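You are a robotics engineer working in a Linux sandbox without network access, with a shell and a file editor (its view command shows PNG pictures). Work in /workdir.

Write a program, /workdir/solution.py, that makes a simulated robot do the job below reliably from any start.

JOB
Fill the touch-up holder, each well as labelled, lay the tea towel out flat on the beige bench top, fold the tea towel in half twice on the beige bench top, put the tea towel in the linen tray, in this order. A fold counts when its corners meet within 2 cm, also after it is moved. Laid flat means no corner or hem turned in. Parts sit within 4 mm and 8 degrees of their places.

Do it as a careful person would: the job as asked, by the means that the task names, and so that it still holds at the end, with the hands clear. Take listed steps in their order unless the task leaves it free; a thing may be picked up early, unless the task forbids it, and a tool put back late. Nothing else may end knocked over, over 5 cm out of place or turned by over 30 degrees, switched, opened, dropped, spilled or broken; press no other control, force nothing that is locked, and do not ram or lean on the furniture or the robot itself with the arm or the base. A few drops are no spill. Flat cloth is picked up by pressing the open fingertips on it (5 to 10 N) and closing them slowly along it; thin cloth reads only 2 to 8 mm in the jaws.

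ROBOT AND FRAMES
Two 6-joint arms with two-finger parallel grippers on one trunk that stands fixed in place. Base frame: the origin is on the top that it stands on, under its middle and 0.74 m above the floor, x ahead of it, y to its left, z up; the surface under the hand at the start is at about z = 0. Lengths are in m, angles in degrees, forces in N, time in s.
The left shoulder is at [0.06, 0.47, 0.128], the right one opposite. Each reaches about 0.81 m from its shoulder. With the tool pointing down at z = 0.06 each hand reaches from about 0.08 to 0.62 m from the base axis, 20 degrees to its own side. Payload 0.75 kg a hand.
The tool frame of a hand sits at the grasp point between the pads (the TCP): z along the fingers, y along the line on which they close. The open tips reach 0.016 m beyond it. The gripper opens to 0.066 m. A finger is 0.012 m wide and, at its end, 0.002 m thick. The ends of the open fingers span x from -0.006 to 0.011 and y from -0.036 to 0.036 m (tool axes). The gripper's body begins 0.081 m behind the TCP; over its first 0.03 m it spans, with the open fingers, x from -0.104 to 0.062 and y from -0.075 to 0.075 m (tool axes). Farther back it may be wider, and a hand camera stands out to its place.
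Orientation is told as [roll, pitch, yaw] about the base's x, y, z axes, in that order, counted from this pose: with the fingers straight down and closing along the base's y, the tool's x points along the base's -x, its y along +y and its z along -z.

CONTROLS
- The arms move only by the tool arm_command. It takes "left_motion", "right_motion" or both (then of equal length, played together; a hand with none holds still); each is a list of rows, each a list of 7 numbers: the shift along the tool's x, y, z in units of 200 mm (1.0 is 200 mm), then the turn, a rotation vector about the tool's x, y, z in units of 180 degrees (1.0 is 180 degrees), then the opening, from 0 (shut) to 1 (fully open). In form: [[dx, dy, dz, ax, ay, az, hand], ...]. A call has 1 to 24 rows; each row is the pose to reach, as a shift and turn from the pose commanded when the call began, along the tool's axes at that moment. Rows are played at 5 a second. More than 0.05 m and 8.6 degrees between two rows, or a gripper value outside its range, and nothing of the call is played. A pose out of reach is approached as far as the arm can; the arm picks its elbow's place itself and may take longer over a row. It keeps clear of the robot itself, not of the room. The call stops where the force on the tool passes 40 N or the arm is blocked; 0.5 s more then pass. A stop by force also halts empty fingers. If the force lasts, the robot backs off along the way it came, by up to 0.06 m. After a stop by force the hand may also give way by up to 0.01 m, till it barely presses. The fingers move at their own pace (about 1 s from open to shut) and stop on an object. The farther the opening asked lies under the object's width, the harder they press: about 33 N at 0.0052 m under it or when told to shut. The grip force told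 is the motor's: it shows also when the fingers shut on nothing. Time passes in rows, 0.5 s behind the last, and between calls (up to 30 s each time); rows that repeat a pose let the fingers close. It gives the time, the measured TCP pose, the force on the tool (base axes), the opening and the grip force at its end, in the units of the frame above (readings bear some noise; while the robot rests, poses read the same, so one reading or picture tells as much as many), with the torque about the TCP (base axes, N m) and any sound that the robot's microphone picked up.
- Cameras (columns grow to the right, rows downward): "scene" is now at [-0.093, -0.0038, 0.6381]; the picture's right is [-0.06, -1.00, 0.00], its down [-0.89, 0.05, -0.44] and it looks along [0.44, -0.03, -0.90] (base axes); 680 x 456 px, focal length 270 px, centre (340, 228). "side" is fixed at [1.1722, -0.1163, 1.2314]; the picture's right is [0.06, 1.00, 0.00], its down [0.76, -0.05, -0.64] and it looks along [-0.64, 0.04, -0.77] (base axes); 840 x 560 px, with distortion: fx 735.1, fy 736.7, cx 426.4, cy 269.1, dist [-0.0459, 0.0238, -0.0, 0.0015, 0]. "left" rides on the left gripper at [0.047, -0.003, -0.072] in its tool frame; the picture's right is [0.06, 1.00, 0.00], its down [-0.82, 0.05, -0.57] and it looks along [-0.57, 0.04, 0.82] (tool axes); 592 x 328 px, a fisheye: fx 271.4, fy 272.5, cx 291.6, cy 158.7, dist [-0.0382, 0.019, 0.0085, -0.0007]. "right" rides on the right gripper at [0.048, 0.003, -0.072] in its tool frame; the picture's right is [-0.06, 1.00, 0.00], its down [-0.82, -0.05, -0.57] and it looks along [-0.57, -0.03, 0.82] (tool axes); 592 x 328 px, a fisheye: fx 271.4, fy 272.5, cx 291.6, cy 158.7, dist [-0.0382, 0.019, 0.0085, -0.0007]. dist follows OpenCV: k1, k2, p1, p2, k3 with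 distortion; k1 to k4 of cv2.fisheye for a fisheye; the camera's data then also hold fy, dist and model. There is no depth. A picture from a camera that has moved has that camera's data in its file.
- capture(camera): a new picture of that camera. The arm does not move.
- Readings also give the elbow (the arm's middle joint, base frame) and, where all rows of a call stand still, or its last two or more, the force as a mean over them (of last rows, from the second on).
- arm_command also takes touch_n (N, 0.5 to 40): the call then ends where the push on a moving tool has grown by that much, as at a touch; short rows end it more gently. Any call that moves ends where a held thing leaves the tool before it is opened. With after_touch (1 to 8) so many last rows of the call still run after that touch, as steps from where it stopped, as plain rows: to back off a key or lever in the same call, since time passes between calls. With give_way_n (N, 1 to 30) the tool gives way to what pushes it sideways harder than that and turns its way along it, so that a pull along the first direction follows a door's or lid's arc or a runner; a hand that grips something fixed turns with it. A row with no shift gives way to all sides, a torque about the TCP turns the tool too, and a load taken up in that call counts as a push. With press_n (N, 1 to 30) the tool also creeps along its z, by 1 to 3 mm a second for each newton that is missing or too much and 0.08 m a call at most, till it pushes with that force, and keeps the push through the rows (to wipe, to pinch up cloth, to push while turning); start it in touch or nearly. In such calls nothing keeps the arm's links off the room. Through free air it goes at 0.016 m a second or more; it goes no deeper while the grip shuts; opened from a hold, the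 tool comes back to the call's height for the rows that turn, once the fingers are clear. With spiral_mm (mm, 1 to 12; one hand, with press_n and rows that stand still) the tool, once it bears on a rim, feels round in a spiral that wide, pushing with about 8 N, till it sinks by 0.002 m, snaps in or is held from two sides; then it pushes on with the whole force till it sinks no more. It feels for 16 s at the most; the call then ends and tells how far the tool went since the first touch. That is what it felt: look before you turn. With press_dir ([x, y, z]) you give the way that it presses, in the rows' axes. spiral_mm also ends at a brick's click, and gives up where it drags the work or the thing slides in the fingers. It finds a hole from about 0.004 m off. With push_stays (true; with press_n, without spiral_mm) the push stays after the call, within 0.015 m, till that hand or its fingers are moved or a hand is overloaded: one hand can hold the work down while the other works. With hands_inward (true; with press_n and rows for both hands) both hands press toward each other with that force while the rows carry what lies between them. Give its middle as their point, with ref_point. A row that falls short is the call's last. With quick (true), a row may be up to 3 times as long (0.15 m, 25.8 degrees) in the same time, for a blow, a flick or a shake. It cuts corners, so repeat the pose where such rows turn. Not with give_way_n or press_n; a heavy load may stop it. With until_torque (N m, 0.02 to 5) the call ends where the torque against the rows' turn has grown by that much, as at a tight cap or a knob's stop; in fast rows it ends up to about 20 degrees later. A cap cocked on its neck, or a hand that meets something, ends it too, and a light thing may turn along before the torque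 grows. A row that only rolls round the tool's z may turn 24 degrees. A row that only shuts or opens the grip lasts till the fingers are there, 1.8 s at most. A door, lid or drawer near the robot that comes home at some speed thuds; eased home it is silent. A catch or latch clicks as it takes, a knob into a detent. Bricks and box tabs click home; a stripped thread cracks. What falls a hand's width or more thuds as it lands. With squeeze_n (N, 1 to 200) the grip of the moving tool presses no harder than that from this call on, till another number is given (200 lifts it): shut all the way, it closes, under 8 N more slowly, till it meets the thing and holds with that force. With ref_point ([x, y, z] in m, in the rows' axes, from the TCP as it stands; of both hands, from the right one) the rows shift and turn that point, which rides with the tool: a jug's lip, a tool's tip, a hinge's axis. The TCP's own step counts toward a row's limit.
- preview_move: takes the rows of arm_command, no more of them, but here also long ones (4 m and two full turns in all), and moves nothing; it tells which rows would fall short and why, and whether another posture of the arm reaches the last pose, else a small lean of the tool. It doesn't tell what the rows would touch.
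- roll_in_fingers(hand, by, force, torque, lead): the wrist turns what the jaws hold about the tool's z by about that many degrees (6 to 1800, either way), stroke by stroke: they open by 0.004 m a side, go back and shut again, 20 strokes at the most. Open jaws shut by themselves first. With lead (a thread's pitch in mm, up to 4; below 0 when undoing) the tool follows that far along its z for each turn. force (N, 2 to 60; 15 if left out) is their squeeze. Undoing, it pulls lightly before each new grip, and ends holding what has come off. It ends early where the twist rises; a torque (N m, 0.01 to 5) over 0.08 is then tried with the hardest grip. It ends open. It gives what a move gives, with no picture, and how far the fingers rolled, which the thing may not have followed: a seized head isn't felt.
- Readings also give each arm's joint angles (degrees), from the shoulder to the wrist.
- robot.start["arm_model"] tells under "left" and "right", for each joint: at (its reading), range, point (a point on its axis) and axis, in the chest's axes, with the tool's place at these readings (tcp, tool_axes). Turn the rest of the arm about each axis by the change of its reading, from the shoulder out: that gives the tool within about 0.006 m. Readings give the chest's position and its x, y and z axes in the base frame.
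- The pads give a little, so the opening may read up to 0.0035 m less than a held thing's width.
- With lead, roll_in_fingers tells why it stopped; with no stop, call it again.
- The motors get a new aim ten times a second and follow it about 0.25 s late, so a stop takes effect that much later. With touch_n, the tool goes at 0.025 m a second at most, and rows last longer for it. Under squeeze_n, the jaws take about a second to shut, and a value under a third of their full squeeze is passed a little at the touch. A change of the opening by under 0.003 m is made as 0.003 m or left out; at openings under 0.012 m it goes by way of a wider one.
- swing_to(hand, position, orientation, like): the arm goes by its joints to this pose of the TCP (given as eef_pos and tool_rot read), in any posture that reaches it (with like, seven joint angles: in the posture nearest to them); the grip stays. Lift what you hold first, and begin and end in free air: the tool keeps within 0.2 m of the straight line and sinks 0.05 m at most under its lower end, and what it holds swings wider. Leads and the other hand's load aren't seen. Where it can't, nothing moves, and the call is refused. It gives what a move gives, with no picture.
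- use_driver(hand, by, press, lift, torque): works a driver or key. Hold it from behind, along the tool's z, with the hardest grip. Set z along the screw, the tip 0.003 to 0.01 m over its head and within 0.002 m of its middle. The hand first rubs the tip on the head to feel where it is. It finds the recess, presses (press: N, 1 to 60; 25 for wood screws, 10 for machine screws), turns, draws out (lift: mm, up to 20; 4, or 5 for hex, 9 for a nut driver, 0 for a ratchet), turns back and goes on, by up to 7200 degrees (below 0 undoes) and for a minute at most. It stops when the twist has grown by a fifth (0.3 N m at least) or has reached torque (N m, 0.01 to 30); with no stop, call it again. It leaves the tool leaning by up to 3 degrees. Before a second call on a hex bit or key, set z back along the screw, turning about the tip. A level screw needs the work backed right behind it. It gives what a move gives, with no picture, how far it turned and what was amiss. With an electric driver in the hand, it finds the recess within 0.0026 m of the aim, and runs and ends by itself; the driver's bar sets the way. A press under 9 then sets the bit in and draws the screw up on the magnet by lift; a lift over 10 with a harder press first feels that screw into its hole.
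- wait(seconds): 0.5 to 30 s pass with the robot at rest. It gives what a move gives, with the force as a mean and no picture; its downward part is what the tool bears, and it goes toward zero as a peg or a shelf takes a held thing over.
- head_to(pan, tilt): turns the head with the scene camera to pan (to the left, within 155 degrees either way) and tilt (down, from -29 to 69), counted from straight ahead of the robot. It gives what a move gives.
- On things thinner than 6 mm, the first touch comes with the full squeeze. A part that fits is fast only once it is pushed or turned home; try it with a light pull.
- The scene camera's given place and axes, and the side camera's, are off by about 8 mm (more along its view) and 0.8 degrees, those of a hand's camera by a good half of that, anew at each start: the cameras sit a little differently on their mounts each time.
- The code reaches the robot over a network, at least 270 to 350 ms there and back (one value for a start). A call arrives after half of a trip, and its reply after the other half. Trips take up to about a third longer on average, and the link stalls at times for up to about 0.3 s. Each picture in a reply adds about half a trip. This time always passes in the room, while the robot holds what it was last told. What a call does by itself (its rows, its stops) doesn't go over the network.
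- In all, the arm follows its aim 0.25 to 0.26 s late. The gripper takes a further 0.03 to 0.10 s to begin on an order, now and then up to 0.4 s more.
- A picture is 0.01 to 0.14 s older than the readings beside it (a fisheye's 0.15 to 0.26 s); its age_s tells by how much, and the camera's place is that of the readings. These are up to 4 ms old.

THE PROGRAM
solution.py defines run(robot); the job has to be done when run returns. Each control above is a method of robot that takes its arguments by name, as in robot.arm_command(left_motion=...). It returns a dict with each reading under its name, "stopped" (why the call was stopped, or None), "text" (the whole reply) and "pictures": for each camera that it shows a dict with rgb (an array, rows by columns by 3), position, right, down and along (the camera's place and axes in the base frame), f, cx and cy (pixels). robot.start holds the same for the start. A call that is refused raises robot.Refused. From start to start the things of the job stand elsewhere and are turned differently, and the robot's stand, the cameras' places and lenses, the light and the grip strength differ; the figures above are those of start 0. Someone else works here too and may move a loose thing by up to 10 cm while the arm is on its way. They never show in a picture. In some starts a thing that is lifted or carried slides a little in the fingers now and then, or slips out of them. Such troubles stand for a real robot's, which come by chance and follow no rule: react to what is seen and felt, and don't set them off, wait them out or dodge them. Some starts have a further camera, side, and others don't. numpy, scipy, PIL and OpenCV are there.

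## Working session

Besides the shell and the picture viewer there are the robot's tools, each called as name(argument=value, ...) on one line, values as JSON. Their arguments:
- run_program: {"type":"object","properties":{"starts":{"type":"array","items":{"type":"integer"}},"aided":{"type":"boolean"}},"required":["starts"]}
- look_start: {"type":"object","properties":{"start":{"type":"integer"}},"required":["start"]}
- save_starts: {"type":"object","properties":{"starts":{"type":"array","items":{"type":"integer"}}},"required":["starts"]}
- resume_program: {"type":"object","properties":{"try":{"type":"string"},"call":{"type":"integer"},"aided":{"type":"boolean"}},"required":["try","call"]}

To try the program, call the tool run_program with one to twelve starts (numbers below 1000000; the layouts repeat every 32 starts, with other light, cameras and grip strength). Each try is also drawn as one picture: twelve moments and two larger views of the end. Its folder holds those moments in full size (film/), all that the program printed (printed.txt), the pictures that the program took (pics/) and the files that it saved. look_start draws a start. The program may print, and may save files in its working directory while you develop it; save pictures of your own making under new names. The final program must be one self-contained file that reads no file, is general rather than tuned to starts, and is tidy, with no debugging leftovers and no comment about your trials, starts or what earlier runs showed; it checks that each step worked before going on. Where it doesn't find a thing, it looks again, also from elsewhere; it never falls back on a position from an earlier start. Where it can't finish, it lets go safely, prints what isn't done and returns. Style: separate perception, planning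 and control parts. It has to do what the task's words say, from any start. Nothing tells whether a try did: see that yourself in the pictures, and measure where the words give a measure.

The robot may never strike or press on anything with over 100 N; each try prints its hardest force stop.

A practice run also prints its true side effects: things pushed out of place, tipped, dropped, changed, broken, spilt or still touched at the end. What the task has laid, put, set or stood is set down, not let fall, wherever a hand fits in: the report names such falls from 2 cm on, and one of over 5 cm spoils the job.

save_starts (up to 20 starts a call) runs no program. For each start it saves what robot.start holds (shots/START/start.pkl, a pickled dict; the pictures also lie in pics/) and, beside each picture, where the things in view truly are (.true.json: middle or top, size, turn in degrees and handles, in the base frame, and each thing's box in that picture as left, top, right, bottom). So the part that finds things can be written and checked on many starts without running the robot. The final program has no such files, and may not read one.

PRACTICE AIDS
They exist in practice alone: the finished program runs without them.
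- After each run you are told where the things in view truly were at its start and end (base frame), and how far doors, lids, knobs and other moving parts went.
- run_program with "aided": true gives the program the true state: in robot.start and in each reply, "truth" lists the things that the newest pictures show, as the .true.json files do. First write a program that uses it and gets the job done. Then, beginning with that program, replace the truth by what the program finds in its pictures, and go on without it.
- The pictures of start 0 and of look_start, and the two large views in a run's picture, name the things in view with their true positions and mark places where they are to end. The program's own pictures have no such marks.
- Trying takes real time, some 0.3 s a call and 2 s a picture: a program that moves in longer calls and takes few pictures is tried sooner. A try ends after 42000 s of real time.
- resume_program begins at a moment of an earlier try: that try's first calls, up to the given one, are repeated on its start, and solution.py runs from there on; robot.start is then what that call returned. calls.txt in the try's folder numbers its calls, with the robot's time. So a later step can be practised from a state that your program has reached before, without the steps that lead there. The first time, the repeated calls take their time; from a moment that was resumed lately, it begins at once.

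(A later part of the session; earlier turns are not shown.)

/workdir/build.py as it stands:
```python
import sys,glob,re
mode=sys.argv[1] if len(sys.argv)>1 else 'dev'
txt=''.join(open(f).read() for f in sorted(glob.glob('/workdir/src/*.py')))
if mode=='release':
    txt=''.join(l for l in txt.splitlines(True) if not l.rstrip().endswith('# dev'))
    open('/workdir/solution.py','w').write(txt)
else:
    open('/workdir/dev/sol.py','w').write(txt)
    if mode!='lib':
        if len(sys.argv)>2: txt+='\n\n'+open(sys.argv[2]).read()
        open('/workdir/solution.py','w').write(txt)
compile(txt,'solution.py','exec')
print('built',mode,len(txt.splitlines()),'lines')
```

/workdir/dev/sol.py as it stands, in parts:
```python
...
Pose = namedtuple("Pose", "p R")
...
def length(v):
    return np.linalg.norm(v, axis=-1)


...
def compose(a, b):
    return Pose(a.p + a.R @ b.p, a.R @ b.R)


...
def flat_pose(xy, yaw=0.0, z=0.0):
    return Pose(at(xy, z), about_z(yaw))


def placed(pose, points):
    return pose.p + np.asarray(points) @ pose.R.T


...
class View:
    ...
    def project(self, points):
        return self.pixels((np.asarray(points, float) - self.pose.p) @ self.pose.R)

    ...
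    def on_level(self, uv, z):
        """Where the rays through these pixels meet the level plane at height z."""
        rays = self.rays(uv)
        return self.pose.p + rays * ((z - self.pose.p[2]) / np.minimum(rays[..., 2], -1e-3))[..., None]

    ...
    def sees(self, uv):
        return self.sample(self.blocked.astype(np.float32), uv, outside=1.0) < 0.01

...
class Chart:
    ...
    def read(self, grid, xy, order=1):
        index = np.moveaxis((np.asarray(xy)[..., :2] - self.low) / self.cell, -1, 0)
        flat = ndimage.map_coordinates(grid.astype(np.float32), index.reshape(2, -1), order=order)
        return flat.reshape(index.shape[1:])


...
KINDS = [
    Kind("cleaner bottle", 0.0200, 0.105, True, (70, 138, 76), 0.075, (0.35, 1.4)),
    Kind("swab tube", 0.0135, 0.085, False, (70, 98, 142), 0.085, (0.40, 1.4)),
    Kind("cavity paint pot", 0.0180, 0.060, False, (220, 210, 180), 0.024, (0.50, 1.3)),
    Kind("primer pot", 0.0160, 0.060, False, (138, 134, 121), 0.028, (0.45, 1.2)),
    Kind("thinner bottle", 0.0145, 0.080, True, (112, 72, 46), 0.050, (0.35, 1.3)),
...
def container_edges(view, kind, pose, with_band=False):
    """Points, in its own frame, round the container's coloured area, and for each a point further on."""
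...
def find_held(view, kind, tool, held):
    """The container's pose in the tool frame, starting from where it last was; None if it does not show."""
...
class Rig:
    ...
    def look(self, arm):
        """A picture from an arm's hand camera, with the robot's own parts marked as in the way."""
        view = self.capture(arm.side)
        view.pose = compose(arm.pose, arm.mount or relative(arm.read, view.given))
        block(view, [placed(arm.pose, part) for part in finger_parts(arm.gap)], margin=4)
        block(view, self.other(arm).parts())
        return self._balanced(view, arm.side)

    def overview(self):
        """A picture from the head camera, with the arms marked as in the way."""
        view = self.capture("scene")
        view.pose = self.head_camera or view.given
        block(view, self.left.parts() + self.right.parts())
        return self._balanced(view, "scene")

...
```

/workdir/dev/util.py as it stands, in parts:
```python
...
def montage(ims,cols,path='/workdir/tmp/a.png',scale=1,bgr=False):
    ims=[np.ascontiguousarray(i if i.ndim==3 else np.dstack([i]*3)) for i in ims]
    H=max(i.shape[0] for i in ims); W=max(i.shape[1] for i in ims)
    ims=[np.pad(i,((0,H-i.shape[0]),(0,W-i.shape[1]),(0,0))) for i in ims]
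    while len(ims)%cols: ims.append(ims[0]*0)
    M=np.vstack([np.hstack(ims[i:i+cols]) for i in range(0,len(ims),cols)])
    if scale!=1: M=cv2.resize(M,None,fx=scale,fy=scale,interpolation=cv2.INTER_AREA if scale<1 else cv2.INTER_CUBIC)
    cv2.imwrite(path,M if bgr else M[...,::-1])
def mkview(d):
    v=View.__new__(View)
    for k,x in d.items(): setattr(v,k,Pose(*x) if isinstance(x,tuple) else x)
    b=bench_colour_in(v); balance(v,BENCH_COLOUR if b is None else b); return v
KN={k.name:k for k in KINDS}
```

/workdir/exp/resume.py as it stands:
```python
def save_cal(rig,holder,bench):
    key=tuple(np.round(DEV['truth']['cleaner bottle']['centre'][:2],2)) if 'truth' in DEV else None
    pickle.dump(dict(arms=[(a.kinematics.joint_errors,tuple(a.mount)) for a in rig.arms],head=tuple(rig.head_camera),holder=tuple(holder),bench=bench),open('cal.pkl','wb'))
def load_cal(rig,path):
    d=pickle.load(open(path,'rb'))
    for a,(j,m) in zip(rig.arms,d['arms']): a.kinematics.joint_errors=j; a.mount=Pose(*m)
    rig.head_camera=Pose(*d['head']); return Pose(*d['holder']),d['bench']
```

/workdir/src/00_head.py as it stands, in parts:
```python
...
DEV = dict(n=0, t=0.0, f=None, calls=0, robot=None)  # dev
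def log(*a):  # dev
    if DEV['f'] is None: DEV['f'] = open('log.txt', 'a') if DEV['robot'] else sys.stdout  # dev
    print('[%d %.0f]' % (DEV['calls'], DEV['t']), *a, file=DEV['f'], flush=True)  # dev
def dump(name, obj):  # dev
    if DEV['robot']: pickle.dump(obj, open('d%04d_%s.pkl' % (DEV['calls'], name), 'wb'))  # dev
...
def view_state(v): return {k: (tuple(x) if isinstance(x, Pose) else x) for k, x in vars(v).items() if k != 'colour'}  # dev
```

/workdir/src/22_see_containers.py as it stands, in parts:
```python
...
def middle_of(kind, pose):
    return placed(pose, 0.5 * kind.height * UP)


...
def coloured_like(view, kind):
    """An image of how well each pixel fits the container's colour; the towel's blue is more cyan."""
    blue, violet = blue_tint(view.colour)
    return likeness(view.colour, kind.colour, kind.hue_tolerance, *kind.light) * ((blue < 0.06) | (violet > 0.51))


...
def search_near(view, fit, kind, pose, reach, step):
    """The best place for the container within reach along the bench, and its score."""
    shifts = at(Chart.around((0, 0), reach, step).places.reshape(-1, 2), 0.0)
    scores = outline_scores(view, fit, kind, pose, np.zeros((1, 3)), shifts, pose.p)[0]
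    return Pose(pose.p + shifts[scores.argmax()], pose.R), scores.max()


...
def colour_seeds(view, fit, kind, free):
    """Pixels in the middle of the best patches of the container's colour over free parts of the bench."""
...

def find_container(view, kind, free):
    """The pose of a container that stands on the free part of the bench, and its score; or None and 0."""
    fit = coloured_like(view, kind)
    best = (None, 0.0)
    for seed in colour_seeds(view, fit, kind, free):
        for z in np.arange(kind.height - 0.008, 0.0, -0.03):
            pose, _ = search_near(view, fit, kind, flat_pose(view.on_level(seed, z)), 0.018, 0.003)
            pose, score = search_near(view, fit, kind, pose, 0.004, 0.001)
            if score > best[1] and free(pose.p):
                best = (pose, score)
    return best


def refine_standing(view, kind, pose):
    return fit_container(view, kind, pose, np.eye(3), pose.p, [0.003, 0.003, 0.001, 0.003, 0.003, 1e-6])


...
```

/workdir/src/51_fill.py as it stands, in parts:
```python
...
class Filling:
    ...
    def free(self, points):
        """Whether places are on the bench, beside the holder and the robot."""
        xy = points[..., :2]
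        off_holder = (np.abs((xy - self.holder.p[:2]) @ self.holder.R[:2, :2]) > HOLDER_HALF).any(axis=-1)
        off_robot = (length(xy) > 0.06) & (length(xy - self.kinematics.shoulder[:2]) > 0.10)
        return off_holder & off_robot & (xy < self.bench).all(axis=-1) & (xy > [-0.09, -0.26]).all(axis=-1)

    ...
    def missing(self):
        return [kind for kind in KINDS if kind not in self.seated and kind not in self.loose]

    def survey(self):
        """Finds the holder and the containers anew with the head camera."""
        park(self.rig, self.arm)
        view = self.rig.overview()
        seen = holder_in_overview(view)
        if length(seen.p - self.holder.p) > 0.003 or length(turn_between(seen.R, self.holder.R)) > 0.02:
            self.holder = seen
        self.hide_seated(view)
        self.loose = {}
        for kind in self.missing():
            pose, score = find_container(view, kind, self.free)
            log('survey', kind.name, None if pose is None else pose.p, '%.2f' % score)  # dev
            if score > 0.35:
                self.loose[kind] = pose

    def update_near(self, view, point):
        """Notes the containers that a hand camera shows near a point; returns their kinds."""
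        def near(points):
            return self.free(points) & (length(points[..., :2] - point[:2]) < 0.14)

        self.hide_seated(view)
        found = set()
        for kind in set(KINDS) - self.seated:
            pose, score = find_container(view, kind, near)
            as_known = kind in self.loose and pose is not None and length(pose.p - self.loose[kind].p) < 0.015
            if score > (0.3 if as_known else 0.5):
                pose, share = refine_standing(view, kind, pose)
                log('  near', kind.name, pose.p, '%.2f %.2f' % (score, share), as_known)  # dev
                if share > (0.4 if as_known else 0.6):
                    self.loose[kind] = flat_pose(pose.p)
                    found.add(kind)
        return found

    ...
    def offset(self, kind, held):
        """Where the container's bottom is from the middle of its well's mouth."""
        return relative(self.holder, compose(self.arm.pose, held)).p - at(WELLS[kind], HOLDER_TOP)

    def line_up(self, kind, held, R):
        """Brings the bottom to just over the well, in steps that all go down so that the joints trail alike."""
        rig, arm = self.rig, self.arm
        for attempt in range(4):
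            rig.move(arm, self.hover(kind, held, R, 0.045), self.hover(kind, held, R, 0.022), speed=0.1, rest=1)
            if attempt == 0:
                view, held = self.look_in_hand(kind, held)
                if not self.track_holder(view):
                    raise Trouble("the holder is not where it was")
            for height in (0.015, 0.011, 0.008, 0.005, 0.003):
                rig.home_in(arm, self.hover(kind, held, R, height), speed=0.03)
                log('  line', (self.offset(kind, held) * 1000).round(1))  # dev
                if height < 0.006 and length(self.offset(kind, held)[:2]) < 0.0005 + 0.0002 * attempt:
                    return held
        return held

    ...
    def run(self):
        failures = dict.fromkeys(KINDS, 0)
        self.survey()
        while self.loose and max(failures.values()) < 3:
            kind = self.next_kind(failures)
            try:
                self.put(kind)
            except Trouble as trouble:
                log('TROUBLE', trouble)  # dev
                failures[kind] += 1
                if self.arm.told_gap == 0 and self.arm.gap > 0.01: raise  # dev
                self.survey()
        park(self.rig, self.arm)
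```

```bash
cd /workdir; python3 - <<'EOF'
p='src/22_see_containers.py'; s=open(p).read()
old=s[s.index('def find_container('):s.index('def refine_standing')]
new='''def container_candidates(view, kind, free):
    """Scores and poses for the container standing at each patch of its colour."""
    fit = coloured_like(view, kind)
    for seed in colour_seeds(view, fit, kind, free):
        for z in np.arange(kind.height - 0.008, 0.0, -0.03):
            pose, _ = search_near(view, fit, kind, flat_pose(view.on_level(seed, z)), 0.018, 0.003)
            pose, score = search_near(view, fit, kind, pose, 0.004, 0.001)
            if free(pose.p):
                yield score, kind, pose


def find_containers(view, kinds, free):
    """The pose and the score of each kind on the free part of the bench; no two are given the same place."""
    candidates = [candidate for kind in kinds for candidate in container_candidates(view, kind, free)]
    found = {}
    for score, kind, pose in sorted(candidates, key=lambda candidate: -candidate[0]):
        taken = any(length((middle_of(kind, pose) - middle_of(other, there))[:2]) < 0.8 * (kind.radius + other.radius)
                    for other, (there, _) in found.items())
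        if score > 0.3 and kind not in found and not taken:
            found[kind] = (pose, score)
    return found


'''
s=s.replace(old,new)
open(p,'w').write(s)
p='src/51_fill.py'; s=open(p).read()
s=s.replace('''        for kind in self.missing():
            pose, score = find_container(view, kind, self.free)
            log('survey', kind.name, None if pose is None else pose.p, '%.2f' % score)  # dev
''','''        for kind, (pose, score) in find_containers(view, self.missing(), self.free).items():
            log('survey', kind.name, pose.p, '%.2f' % score)  # dev
''')
s=s.replace('''        for kind in set(KINDS) - self.seated:
            pose, score = find_container(view, kind, near)
            as_known = kind in self.loose and pose is not None and length(pose.p - self.loose[kind].p) < 0.015
            if score > (0.3 if as_known else 0.5):
''','''        for kind, (pose, score) in find_containers(view, set(KINDS) - self.seated, near).items():
            as_known = kind in self.loose and length(pose.p - self.loose[kind].p) < 0.015
            if as_known or score > 0.5:
''')
s=s.replace("if height < 0.006 and length(self.offset(kind, held)[:2]) < 0.0005 + 0.0002 * attempt:","if self.offset(kind, held)[2] < 0.009 and length(self.offset(kind, held)[:2]) < 0.0007 + 0.0003 * attempt:")
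s=s.replace('''                if self.arm.told_gap == 0 and self.arm.gap > 0.01: raise  # dev
''','''                dump('trouble', dict(view=view_state(self.rig.overview()), hand=view_state(self.rig.look(self.arm)), truth=DEV['truth'])); log(DEV['truth'][kind.name])  # dev
                if self.arm.told_gap == 0 and self.arm.gap > 0.01: return  # dev
''')
open(p,'w').write(s)
p='exp/e5.py'; s=open(p).read()
print(s)
EOF
python3 build.py dev exp/e5.py
```

```text
exec(open('/workdir/exp/resume.py').read())
def run(robot):
    rig=Rig(robot)
    holder,view=set_up(rig); bench=find_bench(view); save_cal(rig,holder,bench); log('SETUP DONE',bench)
    f=Filling(rig,holder,bench); f.run(); save_cal(rig,f.holder,bench)
    rig.overview(); log('FILL DONE')
    for k in KINDS: 
        t=DEV['truth'][k.name]; log(k.name,((np.array(t['centre'])-DEV['truth']['touch-up holder']['centre']-at(WELLS[k],k.height/2-0.01))*1000).round(),t['tilt'])

built dev 1519 lines
```

run_program(starts=[0,1,2,3,4,5], aided=true)

```text
start 0: the program ran to its end; ended at 245 s after 153 calls; force stops 0; side effects: tk paste is still touched; picture: runs/015_start0/film.png
truly, at the start (base frame, m): cleaner bottle middle [0.035, 0.133, 0.053], turned -175.0 degrees; swab tube middle [0.122, 0.154, 0.043], turned -133.0 degrees; cavity paint pot middle [0.221, 0.215, 0.03], turned 92.0 degrees; primer pot middle [0.304, 0.379, 0.03], turned -76.0 degrees; thinner bottle middle [0.389, 0.181, 0.04], turned 47.0 degrees; polish jar middle [0.181, 0.385, 0.028], turned 116.0 degrees; grease pot middle [0.268, 0.461, 0.028], turned -78.0 degrees; brush tube middle [0.024, 0.278, 0.043], turned 170.0 degrees; sanding paste pot middle [0.326, 0.313, 0.028], turned -26.0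 degrees; tea towel middle [0.434, -0.061, 0.021], its own corners [[0.446, -0.108, 0.002], [0.314, -0.132, 0.01], [0.495, 0.01, 0.03], [0.559, -0.116, 0.001]], 22% lying open; beige bench top top [0.26, -0.02, 0.0], turned 90.0 degrees; tray top [0.41, -0.415, 0.004], turned 90.0 degrees; touch-up holder middle [0.475, 0.32, 0.016], turned 90.0 degrees; linen tray middle [0.41, -0.415, 0.015], turned 90.0 degrees
truly, at the end (base frame, m): cleaner bottle middle [0.035, 0.133, 0.053], turned -175.0 degrees; swab tube middle [0.122, 0.154, 0.043], turned -133.0 degrees; cavity paint pot middle [0.221, 0.215, 0.03], turned 92.0 degrees; primer pot middle [0.304, 0.379, 0.03], turned -76.0 degrees; thinner bottle middle [0.389, 0.181, 0.04], turned 47.0 degrees; polish jar middle [0.462, 0.381, 0.034], turned 140.0 degrees; grease pot middle [0.529, 0.263, 0.034], turned -98.0 degrees; brush tube middle [0.024, 0.278, 0.043], turned 170.0 degrees; sanding paste pot middle [0.526, 0.382, 0.08], turned -2.0 degrees; tea towel middle [0.434, -0.061, 0.021], its own corners [[0.446, -0.108, 0.002], [0.314, -0.132, 0.01], [0.495, 0.01, 0.03], [0.559, -0.116, 0.001]], 22% lying open; beige bench top top [0.26, -0.02, 0.0], turned 90.0 degrees; tray top [0.41, -0.415, 0.004], turned 90.0 degrees; touch-up holder middle [0.47, 0.321, 0.016], turned 92.0 degrees; linen tray middle [0.41, -0.415, 0.015], turned 90.0 degrees

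start 1: the program ran to its end; ended at 461 s after 309 calls; force stops 0; side effects: none; picture: runs/015_start1/film.png
truly, at the start (base frame, m): cleaner bottle middle [0.158, 0.025, 0.053], turned -20.0 degrees; swab tube middle [0.302, 0.436, 0.043], turned -116.0 degrees; cavity paint pot middle [0.189, 0.243, 0.03], turned -140.0 degrees; primer pot middle [0.376, 0.397, 0.03], turned -157.0 degrees; thinner bottle middle [0.1, 0.2, 0.04], turned -73.0 degrees; polish jar middle [0.222, 0.158, 0.028], turned 37.0 degrees; grease pot middle [0.351, 0.324, 0.028], turned 8.0 degrees; brush tube middle [0.161, 0.152, 0.043], turned -79.0 degrees; sanding paste pot middle [0.178, 0.322, 0.028], turned -154.0 degrees; tea towel middle [0.381, -0.07, 0.023], its own corners [[0.383, -0.117, 0.001], [0.267, -0.142, 0.011], [0.434, -0.037, 0.022], [0.501, -0.119, 0.001]], 22% lying open; beige bench top top [0.26, -0.07, 0.0], turned 90.0 degrees; tray top [0.41, -0.465, 0.004], turned 90.0 degrees; touch-up holder middle [0.475, 0.27, 0.016], turned 90.0 degrees; linen tray middle [0.41, -0.465, 0.015], turned 90.0 degrees
truly, at the end (base frame, m): cleaner bottle middle [0.407, 0.211, 0.059], turned 11.0 degrees; swab tube middle [0.408, 0.271, 0.049], turned -138.0 degrees; cavity paint pot middle [0.409, 0.33, 0.036], turned -101.0 degrees; primer pot middle [0.47, 0.209, 0.036], turned -176.0 degrees; thinner bottle middle [0.471, 0.27, 0.046], turned -37.0 degrees; polish jar middle [0.47, 0.33, 0.034], turned 52.0 degrees; grease pot middle [0.531, 0.211, 0.034], turned 6.0 degrees; brush tube middle [0.53, 0.27, 0.049], turned -30.0 degrees; sanding paste pot middle [0.53, 0.331, 0.034], turned -119.0 degrees; tea towel middle [0.381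, -0.07, 0.023], its own corners [[0.383, -0.117, 0.001], [0.267, -0.142, 0.011], [0.434, -0.037, 0.022], [0.501, -0.119, 0.001]], 22% lying open; beige bench top top [0.26, -0.07, 0.0], turned 90.0 degrees; tray top [0.41, -0.465, 0.004], turned 90.0 degrees; linen tray middle [0.41, -0.465, 0.015], turned 90.0 degrees; steel parts dish middle [0.12, 0.76, 0.191], turned 90.0 degrees; touch-up holder middle [0.475, 0.27, 0.016], turned 90.0 degrees

start 2: the program ran to its end; ended at 473 s after 304 calls; force stops 0; side effects: none; picture: runs/015_start2/film.png
truly, at the start (base frame, m): cleaner bottle middle [0.193, 0.06, 0.053], turned -90.0 degrees; swab tube middle [0.182, 0.135, 0.043], turned -122.0 degrees; cavity paint pot middle [0.179, 0.342, 0.03], turned 178.0 degrees; primer pot middle [0.212, 0.27, 0.03], turned -30.0 degrees; thinner bottle middle [0.328, 0.12, 0.04], turned 62.0 degrees; polish jar middle [0.098, 0.262, 0.028], turned -127.0 degrees; grease pot middle [0.365, 0.402, 0.028], turned -123.0 degrees; brush tube middle [0.093, 0.329, 0.043], turned 162.0 degrees; sanding paste pot middle [0.027, 0.192, 0.028], turned 155.0 degrees; tea towel middle [0.38, -0.105, 0.023], its own corners [[0.368, -0.131, 0.001], [0.259, -0.165, 0.023], [0.376, -0.051, 0.001], [0.447, -0.143, 0.018]], 22% lying open; beige bench top top [0.26, -0.07, 0.0], turned 90.0 degrees; tray top [0.41, -0.465, 0.004], turned 90.0 degrees; touch-up holder middle [0.475, 0.27, 0.016], turned 90.0 degrees
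truly, at the end (base frame, m): cleaner bottle middle [0.41, 0.21, 0.059], turned -63.0 degrees; swab tube middle [0.41, 0.27, 0.049], turned -81.0 degrees; cavity paint pot middle [0.408, 0.33, 0.036], turned -155.0 degrees; primer pot middle [0.472, 0.209, 0.036], turned -10.0 degrees; thinner bottle middle [0.469, 0.271, 0.046], turned 76.0 degrees; polish jar middle [0.47, 0.33, 0.034], turned -61.0 degrees; grease pot middle [0.531, 0.211, 0.034], turned -132.0 degrees; brush tube middle [0.533, 0.27, 0.049], turned -144.0 degrees; sanding paste pot middle [0.53, 0.33, 0.034], turned -120.0 degrees; tea towel middle [0.38, -0.105, 0.023], its own corners [[0.368, -0.131, 0.001], [0.259, -0.165, 0.023], [0.376, -0.051, 0.001], [0.447, -0.143, 0.018]], 22% lying open; beige bench top top [0.26, -0.07, 0.0], turned 90.0 degrees; tray top [0.41, -0.465, 0.004], turned 90.0 degrees; linen tray middle [0.41, -0.465, 0.015], turned 90.0 degrees; touch-up holder middle [0.475, 0.27, 0.016], turned 90.0 degrees; steel parts dish middle [0.12, 0.76, 0.191], turned 90.0 degrees

start 3: the program ran to its end; ended at 188 s after 98 calls; force stops 0; side effects: tk polish is still touched; picture: runs/015_start3/film.png
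truly, at the start (base frame, m): cleaner bottle middle [0.02, 0.119, 0.053], turned 103.0 degrees; swab tube middle [0.246, 0.178, 0.043], turned -152.0 degrees; cavity paint pot middle [0.138, 0.194, 0.03], turned 89.0 degrees; primer pot middle [0.128, 0.013, 0.03], turned 33.0 degrees; thinner bottle middle [0.149, 0.367, 0.04], turned -27.0 degrees; polish jar middle [0.267, 0.046, 0.028], turned 110.0 degrees; grease pot middle [0.061, 0.225, 0.028], turned 131.0 degrees; brush tube middle [0.097, 0.32, 0.043], turned -17.0 degrees; sanding paste pot middle [0.368, 0.143, 0.028], turned -160.0 degrees; tea towel middle [0.422, -0.061, 0.026], its own corners [[0.414, -0.081, 0.001], [0.311, -0.14, 0.027], [0.391, 0.006, 0.001], [0.54, -0.034, 0.001]], 20% lying open; beige bench top top [0.21, -0.07, 0.0], turned 90.0 degrees; tray top [0.36, -0.465, 0.004], turned 90.0 degrees; touch-up holder middle [0.425, 0.27, 0.016], turned 90.0 degrees
truly, at the end (base frame, m): cleaner bottle middle [0.02, 0.119, 0.053], turned 103.0 degrees; swab tube middle [0.246, 0.178, 0.043], turned -152.0 degrees; cavity paint pot middle [0.138, 0.194, 0.03], turned 89.0 degrees; primer pot middle [0.128, 0.013, 0.03], turned 33.0 degrees; thinner bottle middle [0.149, 0.367, 0.04], turned -27.0 degrees; polish jar middle [0.417, 0.329, 0.096], turned 152.0 degrees; grease pot middle [0.061, 0.225, 0.028], turned 131.0 degrees; brush tube middle [0.097, 0.32, 0.043], turned -17.0 degrees; sanding paste pot middle [0.368, 0.143, 0.028], turned -160.0 degrees; tea towel middle [0.422, -0.061, 0.026], its own corners [[0.414, -0.081, 0.001], [0.311, -0.14, 0.027], [0.391, 0.006, 0.001], [0.54, -0.034, 0.001]], 20% lying open; beige bench top top [0.21, -0.07, 0.0], turned 90.0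 degrees; tray top [0.36, -0.465, 0.004], turned 90.0 degrees; touch-up holder middle [0.419, 0.271, 0.016], turned 92.0 degrees; linen tray middle [0.36, -0.465, 0.015], turned 90.0 degrees

start 4: the program ran to its end; ended at 463 s after 320 calls; force stops 0; side effects: none; picture: runs/015_start4/film.png
truly, at the start (base frame, m): cleaner bottle middle [0.008, 0.17, 0.053], turned 158.0 degrees; swab tube middle [0.282, 0.316, 0.043], turned -105.0 degrees; cavity paint pot middle [0.232, 0.186, 0.03], turned 63.0 degrees; primer pot middle [0.127, 0.177, 0.03], turned 26.0 degrees; thinner bottle middle [0.001, 0.243, 0.04], turned -125.0 degrees; polish jar middle [0.157, 0.246, 0.028], turned -24.0 degrees; grease pot middle [0.183, 0.332, 0.028], turned 124.0 degrees; brush tube middle [0.287, 0.401, 0.043], turned -156.0 degrees; sanding paste pot middle [0.252, 0.121, 0.028], turned 142.0 degrees; tea towel middle [0.357, -0.031, 0.021], its own corners [[0.348, -0.075, 0.001], [0.274, -0.137, 0.011], [0.374, 0.029, 0.001], [0.479, -0.057, 0.004]], 25% lying open; beige bench top top [0.21, -0.02, 0.0], turned 90.0 degrees; tray top [0.36, -0.415, 0.004], turned 90.0 degrees; touch-up holder middle [0.425, 0.32, 0.016], turned 90.0 degrees
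truly, at the end (base frame, m): cleaner bottle middle [0.358, 0.261, 0.059], turned -147.0 degrees; swab tube middle [0.358, 0.321, 0.049], turned -97.0 degrees; cavity paint pot middle [0.359, 0.379, 0.036], turned 106.0 degrees; primer pot middle [0.42, 0.261, 0.036], turned 72.0 degrees; thinner bottle middle [0.419, 0.321, 0.046], turned -72.0 degrees; polish jar middle [0.421, 0.379, 0.034], turned 30.0 degrees; grease pot middle [0.481, 0.26, 0.034], turned 143.0 degrees; brush tube middle [0.479, 0.321, 0.049], turned -160.0 degrees; sanding paste pot middle [0.48, 0.381, 0.034], turned -169.0 degrees; tea towel middle [0.357, -0.031, 0.021], its own corners [[0.348, -0.075, 0.001], [0.274, -0.137, 0.011], [0.374, 0.029, 0.001], [0.479, -0.057, 0.004]], 25% lying open; beige bench top top [0.21, -0.02, 0.0], turned 90.0 degrees; tray top [0.36, -0.415, 0.004], turned 90.0 degrees; linen tray middle [0.36, -0.415, 0.015], turned 90.0 degrees; touch-up holder middle [0.425, 0.32, 0.016], turned 90.0 degrees; steel parts dish middle [0.07, 0.81, 0.191], turned 90.0 degrees

start 5: the program ran to its end; ended at 383 s after 274 calls; force stops 0; side effects: none; picture: runs/015_start5/film.png
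truly, at the start (base frame, m): cleaner bottle middle [0.265, 0.239, 0.053], turned -168.0 degrees; swab tube middle [0.37, 0.133, 0.043], turned -118.0 degrees; cavity paint pot middle [0.185, 0.39, 0.03], turned -130.0 degrees; primer pot middle [0.161, 0.203, 0.03], turned 80.0 degrees; thinner bottle middle [0.29, 0.44, 0.04], turned 102.0 degrees; polish jar middle [0.396, 0.464, 0.028], turned 33.0 degrees; grease pot middle [0.107, 0.23, 0.028], turned 76.0 degrees; brush tube middle [0.179, -0.008, 0.043], turned 44.0 degrees; sanding paste pot middle [0.322, 0.331, 0.028], turned -79.0 degrees; tea towel middle [0.433, -0.066, 0.023], its own corners [[0.423, -0.116, 0.001], [0.322, -0.143, 0.014], [0.436, -0.033, 0.001], [0.556, -0.102, 0.005]], 24% lying open; beige bench top top [0.26, -0.07, 0.0], turned 90.0 degrees; tray top [0.41, -0.465, 0.004], turned 90.0 degrees; touch-up holder middle [0.475, 0.27, 0.016], turned 90.0 degrees
truly, at the end (base frame, m): cleaner bottle middle [0.41, 0.21, 0.059], turned -168.0 degrees; swab tube middle [0.409, 0.269, 0.049], turned -101.0 degrees; cavity paint pot middle [0.41, 0.331, 0.036], turned -121.0 degrees; primer pot middle [0.47, 0.21, 0.036], turned 116.0 degrees; thinner bottle middle [0.471, 0.269, 0.046], turned 63.0 degrees; polish jar middle [0.469, 0.33, 0.034], turned 15.0 degrees; grease pot middle [0.532, 0.21, 0.034], turned 116.0 degrees; brush tube middle [0.532, 0.269, 0.049], turned 97.0 degrees; sanding paste pot middle [0.532, 0.329, 0.034], turned -69.0 degrees; tea towel middle [0.433, -0.066, 0.023], its own corners [[0.423, -0.116, 0.001], [0.322, -0.143, 0.014], [0.436, -0.033, 0.001], [0.556, -0.102, 0.005]], 24% lying open; beige bench top top [0.26, -0.07, 0.0], turned 90.0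 degrees; tray top [0.41, -0.465, 0.004], turned 90.0 degrees; linen tray middle [0.41, -0.465, 0.015], turned 90.0 degrees; steel parts dish middle [0.12, 0.76, 0.191], turned 90.0 degrees; touch-up holder middle [0.475, 0.27, 0.016], turned 90.0 degrees
```

```bash
cd /workdir; for s in 0 3; do echo == $s; grep -v -E "calibration|sighting" runs/015_start$s/log.txt | sed -n '/SETUP DONE/,$p' | grep -v -E "survey|near" | cut -c1-130 | tail -62; done
```

```text
== 0
[101 156]   held sanding paste pot score 0.62 share 0.83/0.83 [-4.1  0.5 40.9] [ -0.3 -14.8   0. ]
[103 159]   held sanding paste pot score 0.87 share 0.73/0.76 [-4.4  0.7 40.8] [-0.  -0.7 -0. ]
[103 159]   holder fit [ 0.5  1.1 -0.5] [-0.04  0.03 -0.07] fits 140 of 161 hold 68.1
[105 161]   held sanding paste pot score 0.84 share 0.77/0.74 [-4.7  0.6 40.4] [ 0.  -0.7  0. ]
[105 161]   holder fit [-0.1 -0.2 -0.2] [ 0.01 -0.02  0.05] fits 132 of 149 hold 63.0
[106 163]   line [-1.7  0.4 12.8]
[107 164]   line [-2.1  0.5 10.1]
[108 165]   line [0.1 0.3 7.7]
[109 167]    stopped: stopped in row 1 (left hand): the force on the tool changed by as much as was asked; the commanded pose now 
[109 167]   down [ 3.9 -0.2  0.6] [-2.4  1.4 -0.9]
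[113 172]   held sanding paste pot score 0.81 share 0.77/0.69 [-4.9  0.6 40.6] [-0.  -0.7 -0. ]
[113 172]   holder fit [-0.1  0.2  0. ] [-0.01 -0.   -0.03] fits 129 of 147 hold 61.8
[114 173]   line [-2.   1.  14.8]
[115 174]   line [-1.8  0.8 12.4]
[116 175]   line [ 3.8 -0.5  9.4]
[117 176]   line [-0.  -1.3  3.4]
[118 178]   line [-0.3 -1.   3.4]
[120 180]   line [-0.3 -0.4 14. ]
[121 181]   line [-0.8  2.   7.8]
[122 182]   line [-0.6  1.4  3.4]
[123 183]   line [-1.1  0.1  3.1]
[124 184]   line [-0.1 -0.   2.8]
[125 186]    stopped: stopped in row 1 (left hand): the force on the tool changed by as much as was asked; the commanded pose now 
[125 186]   down [1.1 0.5 2.1] [-2.4  1.1 -0.6]
[126 195]    stopped: stopped in row 2 (left hand): it sank and bears again, or is held from two sides; the commanded pose is now 
[126 195]   spiral [ 5.9 -0.5 -8.8] [-1.   1.1  3.6]
[127 196]    stopped: stopped in row 1 (left hand): the force on the tool changed by as much as was asked; the commanded pose now 
[127 196]   on down [ 5.9 -0.5 -9.1] [-4.1  0.5 -0.6]
[131 200]   held sanding paste pot score 0.79 share 0.90/0.75 [-5.1  0.5 39.9] [-0.  -0.6 -0. ]
[131 200]   holder fit [ 0.3 -0.2  0.2] [-0.05  0.   -0.04] fits 132 of 148 hold 64.6
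[132 202]   line [-1.   0.6 13.4]
[133 203]   line [-0.2 -0.4 12.5]
[134 204]   line [-0.5  0.   6.1]
[135 206]    stopped: stopped in row 1 (left hand): the force on the tool changed by as much as was asked; the commanded pose now 
[135 206]   down [0.1 1.  2.7] [-0.8 -0.3  0.3]
[136 222]    stopped: stopped in row 2 (left hand): it sank and bears again, or is held from two sides; the commanded pose is now 
[136 222]   spiral [ 5.   0.1 -9. ] [-0.8 -0.2  1.5]
[137 223]    stopped: stopped in row 1 (left hand): the force on the tool changed by as much as was asked; the commanded pose now 
[137 223]   on down [ 5.   0.1 -9.3] [-2.7 -0.7  2.6]
[141 228]   held sanding paste pot score 0.78 share 0.91/0.85 [-5.4  0.5 39.2] [ 0.  -0.3 -0. ]
[141 228]   holder fit [ 1.  -0.6 -0.1] [-0.03 -0.01 -0.39] fits 129 of 144 hold 61.2
[142 229]   line [-1.  -0.4  8.8]
[143 230]   line [-1.5 -0.8  3.9]
[144 232]   line [-1.  -1.1  7.2]
[145 233]   line [ 0.3 -0.4  8.3]
[146 234]    stopped: stopped in row 1 (left hand): the force on the tool changed by as much as was asked; the commanded pose now 
[146 234]   down [ 3.  -0.7  1.7] [ 0.2  1.  -0.3]
[147 239]    stopped: stopped in row 2 (left hand): it sank and bears again, or is held from two sides; the commanded pose is now 
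[147 239]   spiral [  5.2  -0.7 -10.2] [ 3.3 -0.9  5.9]
[148 241]   on down [  4.   -0.7 -13.1] [2.  0.2 9.5]
[150 244] TROUBLE the sanding paste pot does not go into its well
[152 244] {'name': 'sanding paste pot', 'centre': [0.526, 0.382, 0.08], 'size': [0.034, 0.034, 0.056], 'yaw': -2.0, 'tilt': 11, 'f
[153 244] FILL DONE
[153 244] cleaner bottle [-369. -128.   -5.] 0
[153 244] swab tube [-282. -167.   -6.] 0
[153 244] cavity paint pot [-183. -166.   -6.] 0
[153 244] primer pot [-161.  118.   -6.] 0
[153 244] thinner bottle [ -76. -140.   -6.] 0
[153 244] polish jar [-3.  0.  1.] 0
[153 244] grease pot [3. 2. 1.] 0
[153 244] brush tube [-502.  -43.   -6.] 0
[153 244] sanding paste pot [ 0.  1. 46.] 11
== 3
[42 70] SETUP DONE [0.56  0.632]
[44 73] holder search [0.432 0.264 0.   ] 0.0 0.5261637
[44 73]   holder fit [ 0.9 -1.8  1.7] [-0.21  0.01  0.86] fits 383 of 444 hold 161.9
[46 79] TAKE polish jar [0.2717 0.0391 0.047 ] clearance 0.057 [  0.   0. -64.]
[49 83]   over [ 0.5903 -0.4556 -0.3379] 0.94 0.77
[51 86]   at grasp [0.1508 0.4804 0.3892]
[54 89]   held polish jar score 0.60 share 0.77/0.77 [-5.7  2.  44.6] [ -0.5 -14.9   0.1]
[56 93]   held polish jar score 0.91 share 0.66/0.66 [-5.8  2.  43.8] [ 0.1 -0.8  0. ]
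[56 93]   holder fit [ 0.2 -0.9  1.1] [ 0.04  0.06 -0.17] fits 203 of 231 hold 66.9
[58 95]   held polish jar score 0.91 share 0.68/0.68 [-6.   2.  43.5] [ 0.1 -0.3  0. ]
[58 95]   holder fit [-0.2  0.1 -0.3] [0.06 0.02 0.  ] fits 207 of 230 hold 71.9
[59 97]   line [-0.2 -0.1 16.1]
[60 98]   line [ 0.2 -0.1 10.8]
[61 99]   line [-0.2  0.4  8.6]
[62 101]    stopped: stopped in row 1 (left hand): the force on the tool changed by as much as was asked; the commanded pose now l
[62 101]   down [-1.3  1.5  1.4] [-3.8  1.3 -1.6]
[66 105]   held polish jar score 0.92 share 0.75/0.70 [-6.2  1.8 43.1] [ 0.2 -0.6  0. ]
[66 105]   holder fit [ 0.  -0.4 -0.2] [ 0.03  0.01 -0.  ] fits 200 of 230 hold 69.6
[67 107]   line [ 0.5  0.4 15.2]
[68 108]   line [-0.1  0.3 11.2]
[69 109]   line [-1.1 -0.9  8.1]
[70 110]   line [-0.2 -1.5  4.2]
[71 111]   line [-0.7  0.1  1.7]
[72 112]    stopped: stopped in row 1 (left hand): the force on the tool changed by as much as was asked; the commanded pose now l
[72 112]   down [-0.3  0.8  1.4] [-1.3  0.   0. ]
[73 130]   spiral [ 4.  -1.2 -0.9] [-1.4 -1.7  8.6]
[77 134]   held polish jar score 0.92 share 0.79/0.73 [-6.6  1.7 42.6] [ 0.3 -0.7  0. ]
[77 134]   holder fit [0.  0.2 0.2] [ 0.08 -0.   -0.04] fits 196 of 220 hold 70.3
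[78 136]   line [-0.5  0.4 12.3]
[79 137]   line [-0.3  0.4  7.5]
[80 139]    stopped: stopped in row 1 (left hand): the force on the tool changed by as much as was asked; the commanded pose now l
[80 139]   down [ 1.9 -0.1  1.3] [2.2 0.5 0.7]
[81 154]    stopped: stopped in row 2 (left hand): it sank and bears again, or is held from two sides; the commanded pose is now t
[81 154]   spiral [ 5.  -2.2 -8.5] [ 1.5 -0.8  1.9]
[82 156]    stopped: stopped in row 1 (left hand): the force on the tool changed by as much as was asked; the commanded pose now l
[82 156]   on down [ 4.7 -2.2 -8.5] [-1.2  0.2 -2.1]
[86 160]   held polish jar score 0.89 share 0.80/0.80 [-6.6  1.7 42.9] [0.1 0.  0. ]
[86 160]   holder fit [ 3.1 -0.3  0.2] [-0.01 -0.   -0.74] fits 204 of 224 hold 69.1
[87 162]   line [ 0.3  0.7 13.4]
[88 162]   line [-0.6  0.9  8.5]
[89 164]   line [0.3 0.8 5.8]
[90 165]   line [-0.6  0.2  5. ]
[91 166]    stopped: stopped in row 1 (left hand): the force on the tool changed by as much as was asked; the commanded pose now l
[91 166]   down [1.9 0.  1.1] [1.4 0.1 2. ]
[92 182]    stopped: stopped in row 2 (left hand): it sank and bears again, or is held from two sides; the commanded pose is now t
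[92 182]   spiral [ 4.7 -2.5 -8.4] [ 0.9 -0.1  1.4]
[93 184]    stopped: stopped in row 1 (left hand): the force on the tool changed by as much as was asked; the commanded pose now l
[93 184]   on down [ 4.6 -2.8 -8.5] [-0.8  0.5 -2.1]
[95 186] TROUBLE the polish jar does not go into its well
[97 186] {'name': 'polish jar', 'centre': [0.417, 0.329, 0.096], 'size': [0.038, 0.038, 0.055], 'yaw': 152.0, 'tilt': 20, 'foot_to
[98 186] FILL DONE
[98 186] cleaner bottle [-333.  -92.   -5.] 0
[98 186] swab tube [-107.  -93.   -6.] 0
[98 186] cavity paint pot [-215. -137.   -6.] 0
[98 186] primer pot [-286. -198.   -6.] 0
[98 186] thinner bottle [-265.   96.   -6.] 0
[98 186] polish jar [ 3. -2. 62.] 20
[98 186] grease pot [-414.   14.   -6.] 0
[98 186] brush tube [-378.   49.   -6.] 0
[98 186] sanding paste pot [-107. -188.   -6.] 0
```

```bash
cd /workdir; for s in 1 2 4 5; do echo == $s; grep -E "down|spiral|TROUBLE|held" runs/015_start$s/log.txt | awk '/held/{n++; if(n%3)next} {print}' | cut -c1-110; done
```

```text
== 1
[56 98]   held polish jar score 0.86 share 0.55/0.55 [-1.2 -1.5 45.3] [-0.1 -2.4 -0. ]
[65 111]   down [  2.3  -1.  -16. ] [ 0.9 -1.4  0.7]
[66 113]   on down [  1.9  -0.7 -20.9] [-1.8  0.4  1.5]
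[84 137]   held grease pot score 0.58 share 0.90/0.92 [11.4 -1.6 46.6] [-0.1  0.1  0. ]
[94 151]   down [  1.1  -0.7 -13.9] [ 2.9 -2.3  1.3]
[95 153]   on down [ -0.   -0.  -24.6] [-6.2  3.1  0. ]
[112 178]   held sanding paste pot score 0.60 share 0.76/0.68 [ 2.3 -1.3 48.7] [-0.1  0.2  0. ]
[116 185]   down [  0.1   0.8 -25.2] [0.4 0.3 0.7]
[134 211]   held cavity paint pot score 0.57 share 0.98/0.96 [ 2.7 -1.3 48.1] [-0.1 -0.1 -0. ]
[144 226]   down [  1.2  -0.6 -18.9] [ 0.4 -0.3  1.8]
[145 228]   on down [  0.2  -0.4 -24.5] [-0.4 -0.9  2.2]
[163 252]   held primer pot score 0.60 share 0.86/0.83 [ 2.6 -1.6 47. ] [-0.1  0.1  0. ]
[169 260]   down [ 0.1 -0.2 -0.5] [-2.2  2.  -1.8]
[176 270]   down [  0.1  -1.3 -20.6] [ 0.1 -0.7  2.1]
[177 272]   on down [ -0.3  -0.8 -24.5] [ 3.7 -1.3  3.3]
[193 296]   held thinner bottle score 0.60 share 0.87/0.87 [ 2.5 -1.5 49.3] [-0.1  0.2 -0. ]
[204 312]   down [  1.6  -0.6 -12.9] [0.1 0.4 2.3]
[205 314]   on down [  1.5  -0.7 -25.1] [-4.5  2.2 10.7]
[220 337]   held brush tube score 0.79 share 0.88/0.90 [ 3.3 -0.4 67.3] [-0.3  0.3  0. ]
[226 346]   down [ -0.   -0.1 -24.9] [-2.1  2.2 -2.2]
[242 368]   held swab tube score 0.45 share 0.63/0.53 [ 5.6 -1.3 62.3] [ 0.5  2.6 -0. ]
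[254 384]   down [-1.1  0.3 -3. ] [-2.2  1.3 -1.2]
[275 411]   down [ -1.3   0.5 -25. ] [-2.9  0.3 -0.2]
[289 432]   held cleaner bottle score 0.42 share 0.78/0.59 [ 0.9 -0.9 63. ] [-0.5  0.2 -0. ]
[303 452]   down [ -1.8   0.8 -24.6] [-3.   2.3 -2.4]
== 2
[56 97]   held polish jar score 0.66 share 0.68/0.70 [ 4.3 -0.4 45.1] [ 0.2  0.7 -0. ]
[60 104]   down [ -1.1  -0.5 -24.8] [ 1.6 -0.1  6. ]
[77 126]   held grease pot score 0.54 share 0.70/0.71 [ 1.7 -0.2 44.9] [-0.2 -0.7 -0. ]
[82 135]   down [ -0.9   1.  -25.7] [ 0.8 -0.9  4.7]
[99 162]   held sanding paste pot score 0.86 share 0.79/0.79 [-4.   0.  42.1] [-0.2  0.4 -0. ]
[104 170]   down [0.9 0.4 1.1] [-2.2  0.9 -0.5]
[111 178]   down [-0.1  0.7  3.2] [-5.1  1.4 -1.3]
[112 187]   spiral [  3.8  -0.9 -14.2] [ 2.  -1.4  3.1]
[113 188]   on down [  2.5  -1.1 -20.6] [-3.   0.3  7.7]
[127 208]   held primer pot score 0.41 share 0.83/0.83 [ 2.2 -0.2 44. ] [ 0.1 -0.4 -0. ]
[134 219]   down [-2.   0.7 -5.3] [-1.8  1.6 -1.7]
[135 221]   on down [  0.2  -0.7 -16.9] [-0.9 -0.3  1.7]
[139 225]   held primer pot score 0.57 share 0.90/0.90 [ 2.6 -0.3 43.9] [ 0.1 -0.3 -0. ]
[141 229]   down [-0.3  0.8 -0.7] [-3.1  2.6 -1.2]
[142 236]   spiral [  0.7  -0.3 -25.3] [ 0.8 -1.1  4.9]
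[158 259]   held cavity paint pot score 0.57 share 0.94/0.94 [ 5.  -0.4 43.8] [ 0.1 -0.6 -0. ]
[166 270]   down [ -0.9  -0.4 -24.4] [-1.3  0.3 -0.5]
[182 294]   held thinner bottle score 0.56 share 0.86/0.88 [ 3.7  0.  43.5] [-0.1  0.4  0. ]
[190 304]   down [-1.8  1.4 -4.8] [-2.1  1.6 -2.1]
[203 321]   down [0.3 0.1 0.5] [-3.2  1.6 -0.7]
[204 331]    stopped: stopped in row 2 (left hand): it sank and bears again, or is held from two sides; the co
[204 331]   spiral [  1.2  -2.  -24.3] [-0.8 -0.6 -0.3]
[222 358]   held brush tube score 0.74 share 0.90/0.92 [ 3.3 -1.4 63.5] [-0.1  0.1  0. ]
[232 372]   down [  1.    0.  -22.3] [-0.2 -1.   1.9]
[249 395]   held swab tube score 0.66 share 0.85/0.85 [ 2.8 -0.1 60.6] [-0. -0. -0.]
[259 409]   down [ 1.1 -1.4  0.9] [-0.7 -0.3  0.7]
[267 421]   down [  0.5  -0.2 -24.6] [ 0.  -0.9  3.1]
[283 444]   held cleaner bottle score 0.45 share 0.91/0.91 [ 1.5 -0.4 57.3] [ 0.2  0.2 -0. ]
[290 454]   down [-1.7  1.1 -0.7] [-3.3  1.2 -2. ]
[299 466]   down [  0.7  -0.4 -24.4] [0.3 0.3 3. ]
== 4
[58 97]   held polish jar score 0.69 share 0.75/0.76 [ 3.5  0.1 45.1] [ 0.1  0.1 -0. ]
[64 105]   down [  1.   -1.2 -25.3] [0.9 0.1 7.3]
[81 130]   held grease pot score 0.62 share 0.85/0.88 [ 3.2  0.2 45.4] [-0.2  0.2  0. ]
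[92 144]   down [ 4.5 -2.1 -0. ] [ 0.  -0.6  2.4]
[101 156]   down [  0.1  -0.  -25.9] [-1.2  1.3  0.1]
[117 179]   held sanding paste pot score 0.64 share 0.74/0.76 [ 2.7  0.3 43.5] [-0.  1. -0.]
[131 197]   down [ 2.5 -0.   1.2] [ 1.  -0.6  0.7]
[147 217]   down [2.6 0.2 1.1] [2.  0.1 1. ]
[148 221]    stopped: stopped in row 2 (left hand): it sank and bears again, or is held from two sides; the co
[148 221]   spiral [  5.2  -0.4 -14.2] [ 1.7 -0.3  4.6]
[149 223]   on down [  3.5   0.2 -20.9] [-3.5  0.6  3.9]
[167 248]   held cavity paint pot score 0.56 share 0.96/0.30 [ 3.2  0.1 43.7] [-0.   0.3 -0. ]
[173 256]   down [-2.   1.2 -2. ] [-0.5  0.9 -2.9]
[182 268]   down [ -0.6  -0.8 -24.4] [ 0.9 -0.5  2.7]
[198 290]   held primer pot score 0.54 share 0.85/0.88 [ 4.7  0.3 45.4] [-0.1  0.4  0. ]
[210 306]   down [  0.7  -0.3 -14.7] [0.3 0.1 1.9]
[211 308]   on down [ -0.1   0.4 -25.4] [ 1.3 -1.   4.1]
[227 333]   held thinner bottle score 0.60 share 0.81/0.80 [ 1.1  0.4 46.1] [-0.1  0.3 -0. ]
[239 349]   down [-1.1  1.  -2. ] [-3.4  1.  -0.4]
[247 360]   down [ -0.9   0.9 -25.1] [ 0.6 -0.8 -0.2]
[261 378]   held brush tube score 0.60 share 0.93/0.96 [ 1.8 -0.1 64.1] [ 0.2 -0.1  0. ]
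[269 391]   down [ -1.6   0.6 -25.1] [-3.1  0.5 -0.7]
[283 409]   held swab tube score 0.52 share 0.90/0.52 [ 1.6  0.1 62.6] [ 0.2 -0.3  0. ]
[292 422]   down [ -1.6   1.  -25.3] [ 0.6 -0.4 -0.2]
[306 442]   held cleaner bottle score 0.43 share 0.76/0.71 [ 2.  -0.2 57.5] [ 0.3 -0.2  0. ]
[314 455]   down [ -0.7   0.9 -24.4] [-0.8  1.2 -0.8]
== 5
[56 91]   held grease pot score 0.53 share 0.77/0.70 [ 2.4 -0.  45.5] [-0.1 -0.4  0. ]
[67 105]   down [  1.5  -1.3 -20.3] [-2.7  0.4  3. ]
[68 106]   on down [  1.5  -0.6 -25.7] [-0.5  1.6 11.5]
[85 129]   held polish jar score 0.65 share 0.69/0.71 [ 3.4 -0.1 45. ] [ 0.   0.3 -0. ]
[89 135]   down [-1.8  0.1 -4.6] [-0.9 -0.4 -0.6]
[97 145]   down [ -0.7  -0.  -24.6] [-1.3  0.2 -0.6]
[113 166]   held sanding paste pot score 0.66 share 0.83/0.41 [ 4.3 -0.1 45.9] [-0.1  0.9  0. ]
[118 174]   down [  0.2  -1.  -24.8] [1.9 1.6 1.8]
[133 194]   held cavity paint pot score 0.60 share 0.92/0.92 [ 2.9  0.1 45.2] [0.1 0.2 0. ]
[139 202]   down [-1.8  0.3 -4.2] [-2.6  0.  -2.2]
[147 213]   down [ -0.1   1.3 -24.5] [ 1.  -1.6  6.1]
[161 230]   held primer pot score 0.41 share 0.87/0.44 [ 1.4  0.1 44.9] [-0.2 -0.1 -0. ]
[175 250]   down [ -0.9   0.2 -25.2] [ 0.7 -0.2  7.1]
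[188 267]   held thinner bottle score 0.45 share 0.91/0.91 [ 3.  -0.1 46.9] [ 0.  0. -0.]
[198 281]   down [  0.9  -0.8 -25.1] [-0.8  0.5  3. ]
[212 299]   held brush tube score 0.67 share 0.91/0.89 [ 4.8 -0.6 66.7] [ 0.5  0.1 -0. ]
[220 312]   down [ -0.2  -0.2 -20.4] [ 2.4 -1.4  1.2]
[221 313]   on down [  0.5  -0.3 -25.3] [-6.9  2.9  5.7]
[234 330]   held swab tube score 0.44 share 0.75/0.76 [ 2.7  0.3 67.3] [-0.3  0.2  0. ]
[241 340]   down [ -0.1  -0.3 -20.1] [ 1.  -0.3  1.2]
[242 341]   on down [  1.1  -0.5 -25. ] [-4.6  3.2 11.6]
[255 357]   held cleaner bottle score 0.44 share 0.67/0.67 [ 2.9  0.  62.9] [-0.   0.2 -0. ]
[268 375]   down [  1.1  -0.3 -15.3] [-1.5 -0.4  0.7]
[269 376]   on down [  0.3  -0.3 -24.3] [-5.1  3.1  9.4]
```

```bash
cd /workdir; cat > dev/t17.py <<'EOF'
from util import *
fs=sys.argv[1:]
ims=[]
for f in fs:
    d=pickle.load(open(f,'rb')); v=mkview(d['view']); k=KN[d['kind']]; tool=Pose(*d['tool']); held=Pose(*d['held'])
    new=find_held(v,k,tool,held)
    for h,col in ((held,(0,255,0)),(new,(255,0,0))):
        im=cv2.resize(v.rgb,None,fx=3,fy=3,interpolation=cv2.INTER_CUBIC)
        if h is not None:
            pose=compose(tool,h)
            pts,_=container_edges(v,k,pose,True); uv=v.project(placed(pose,pts))
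            for (u,w),ok in zip(uv,v.sees(uv)): cv2.circle(im,(int((u*3+1)*8),int((w*3+1)*8)),12,col if ok else (0,0,255),-1,shift=3)
        ims.append(im[380:984,520:1240])
montage(ims,2,scale=1)
EOF
cd dev; python3 t17.py ../runs/015_start3/d0054_held.pkl ../runs/015_start0/d0101_held.pkl
```

```text
[0 0]   held polish jar score 0.60 share 0.77/0.77 [-5.7  2.  44.6] [ -0.5 -14.9   0.1]
[0 0]   held sanding paste pot score 0.62 share 0.83/0.83 [-4.1  0.5 40.9] [ -0.3 -14.8   0. ]
```

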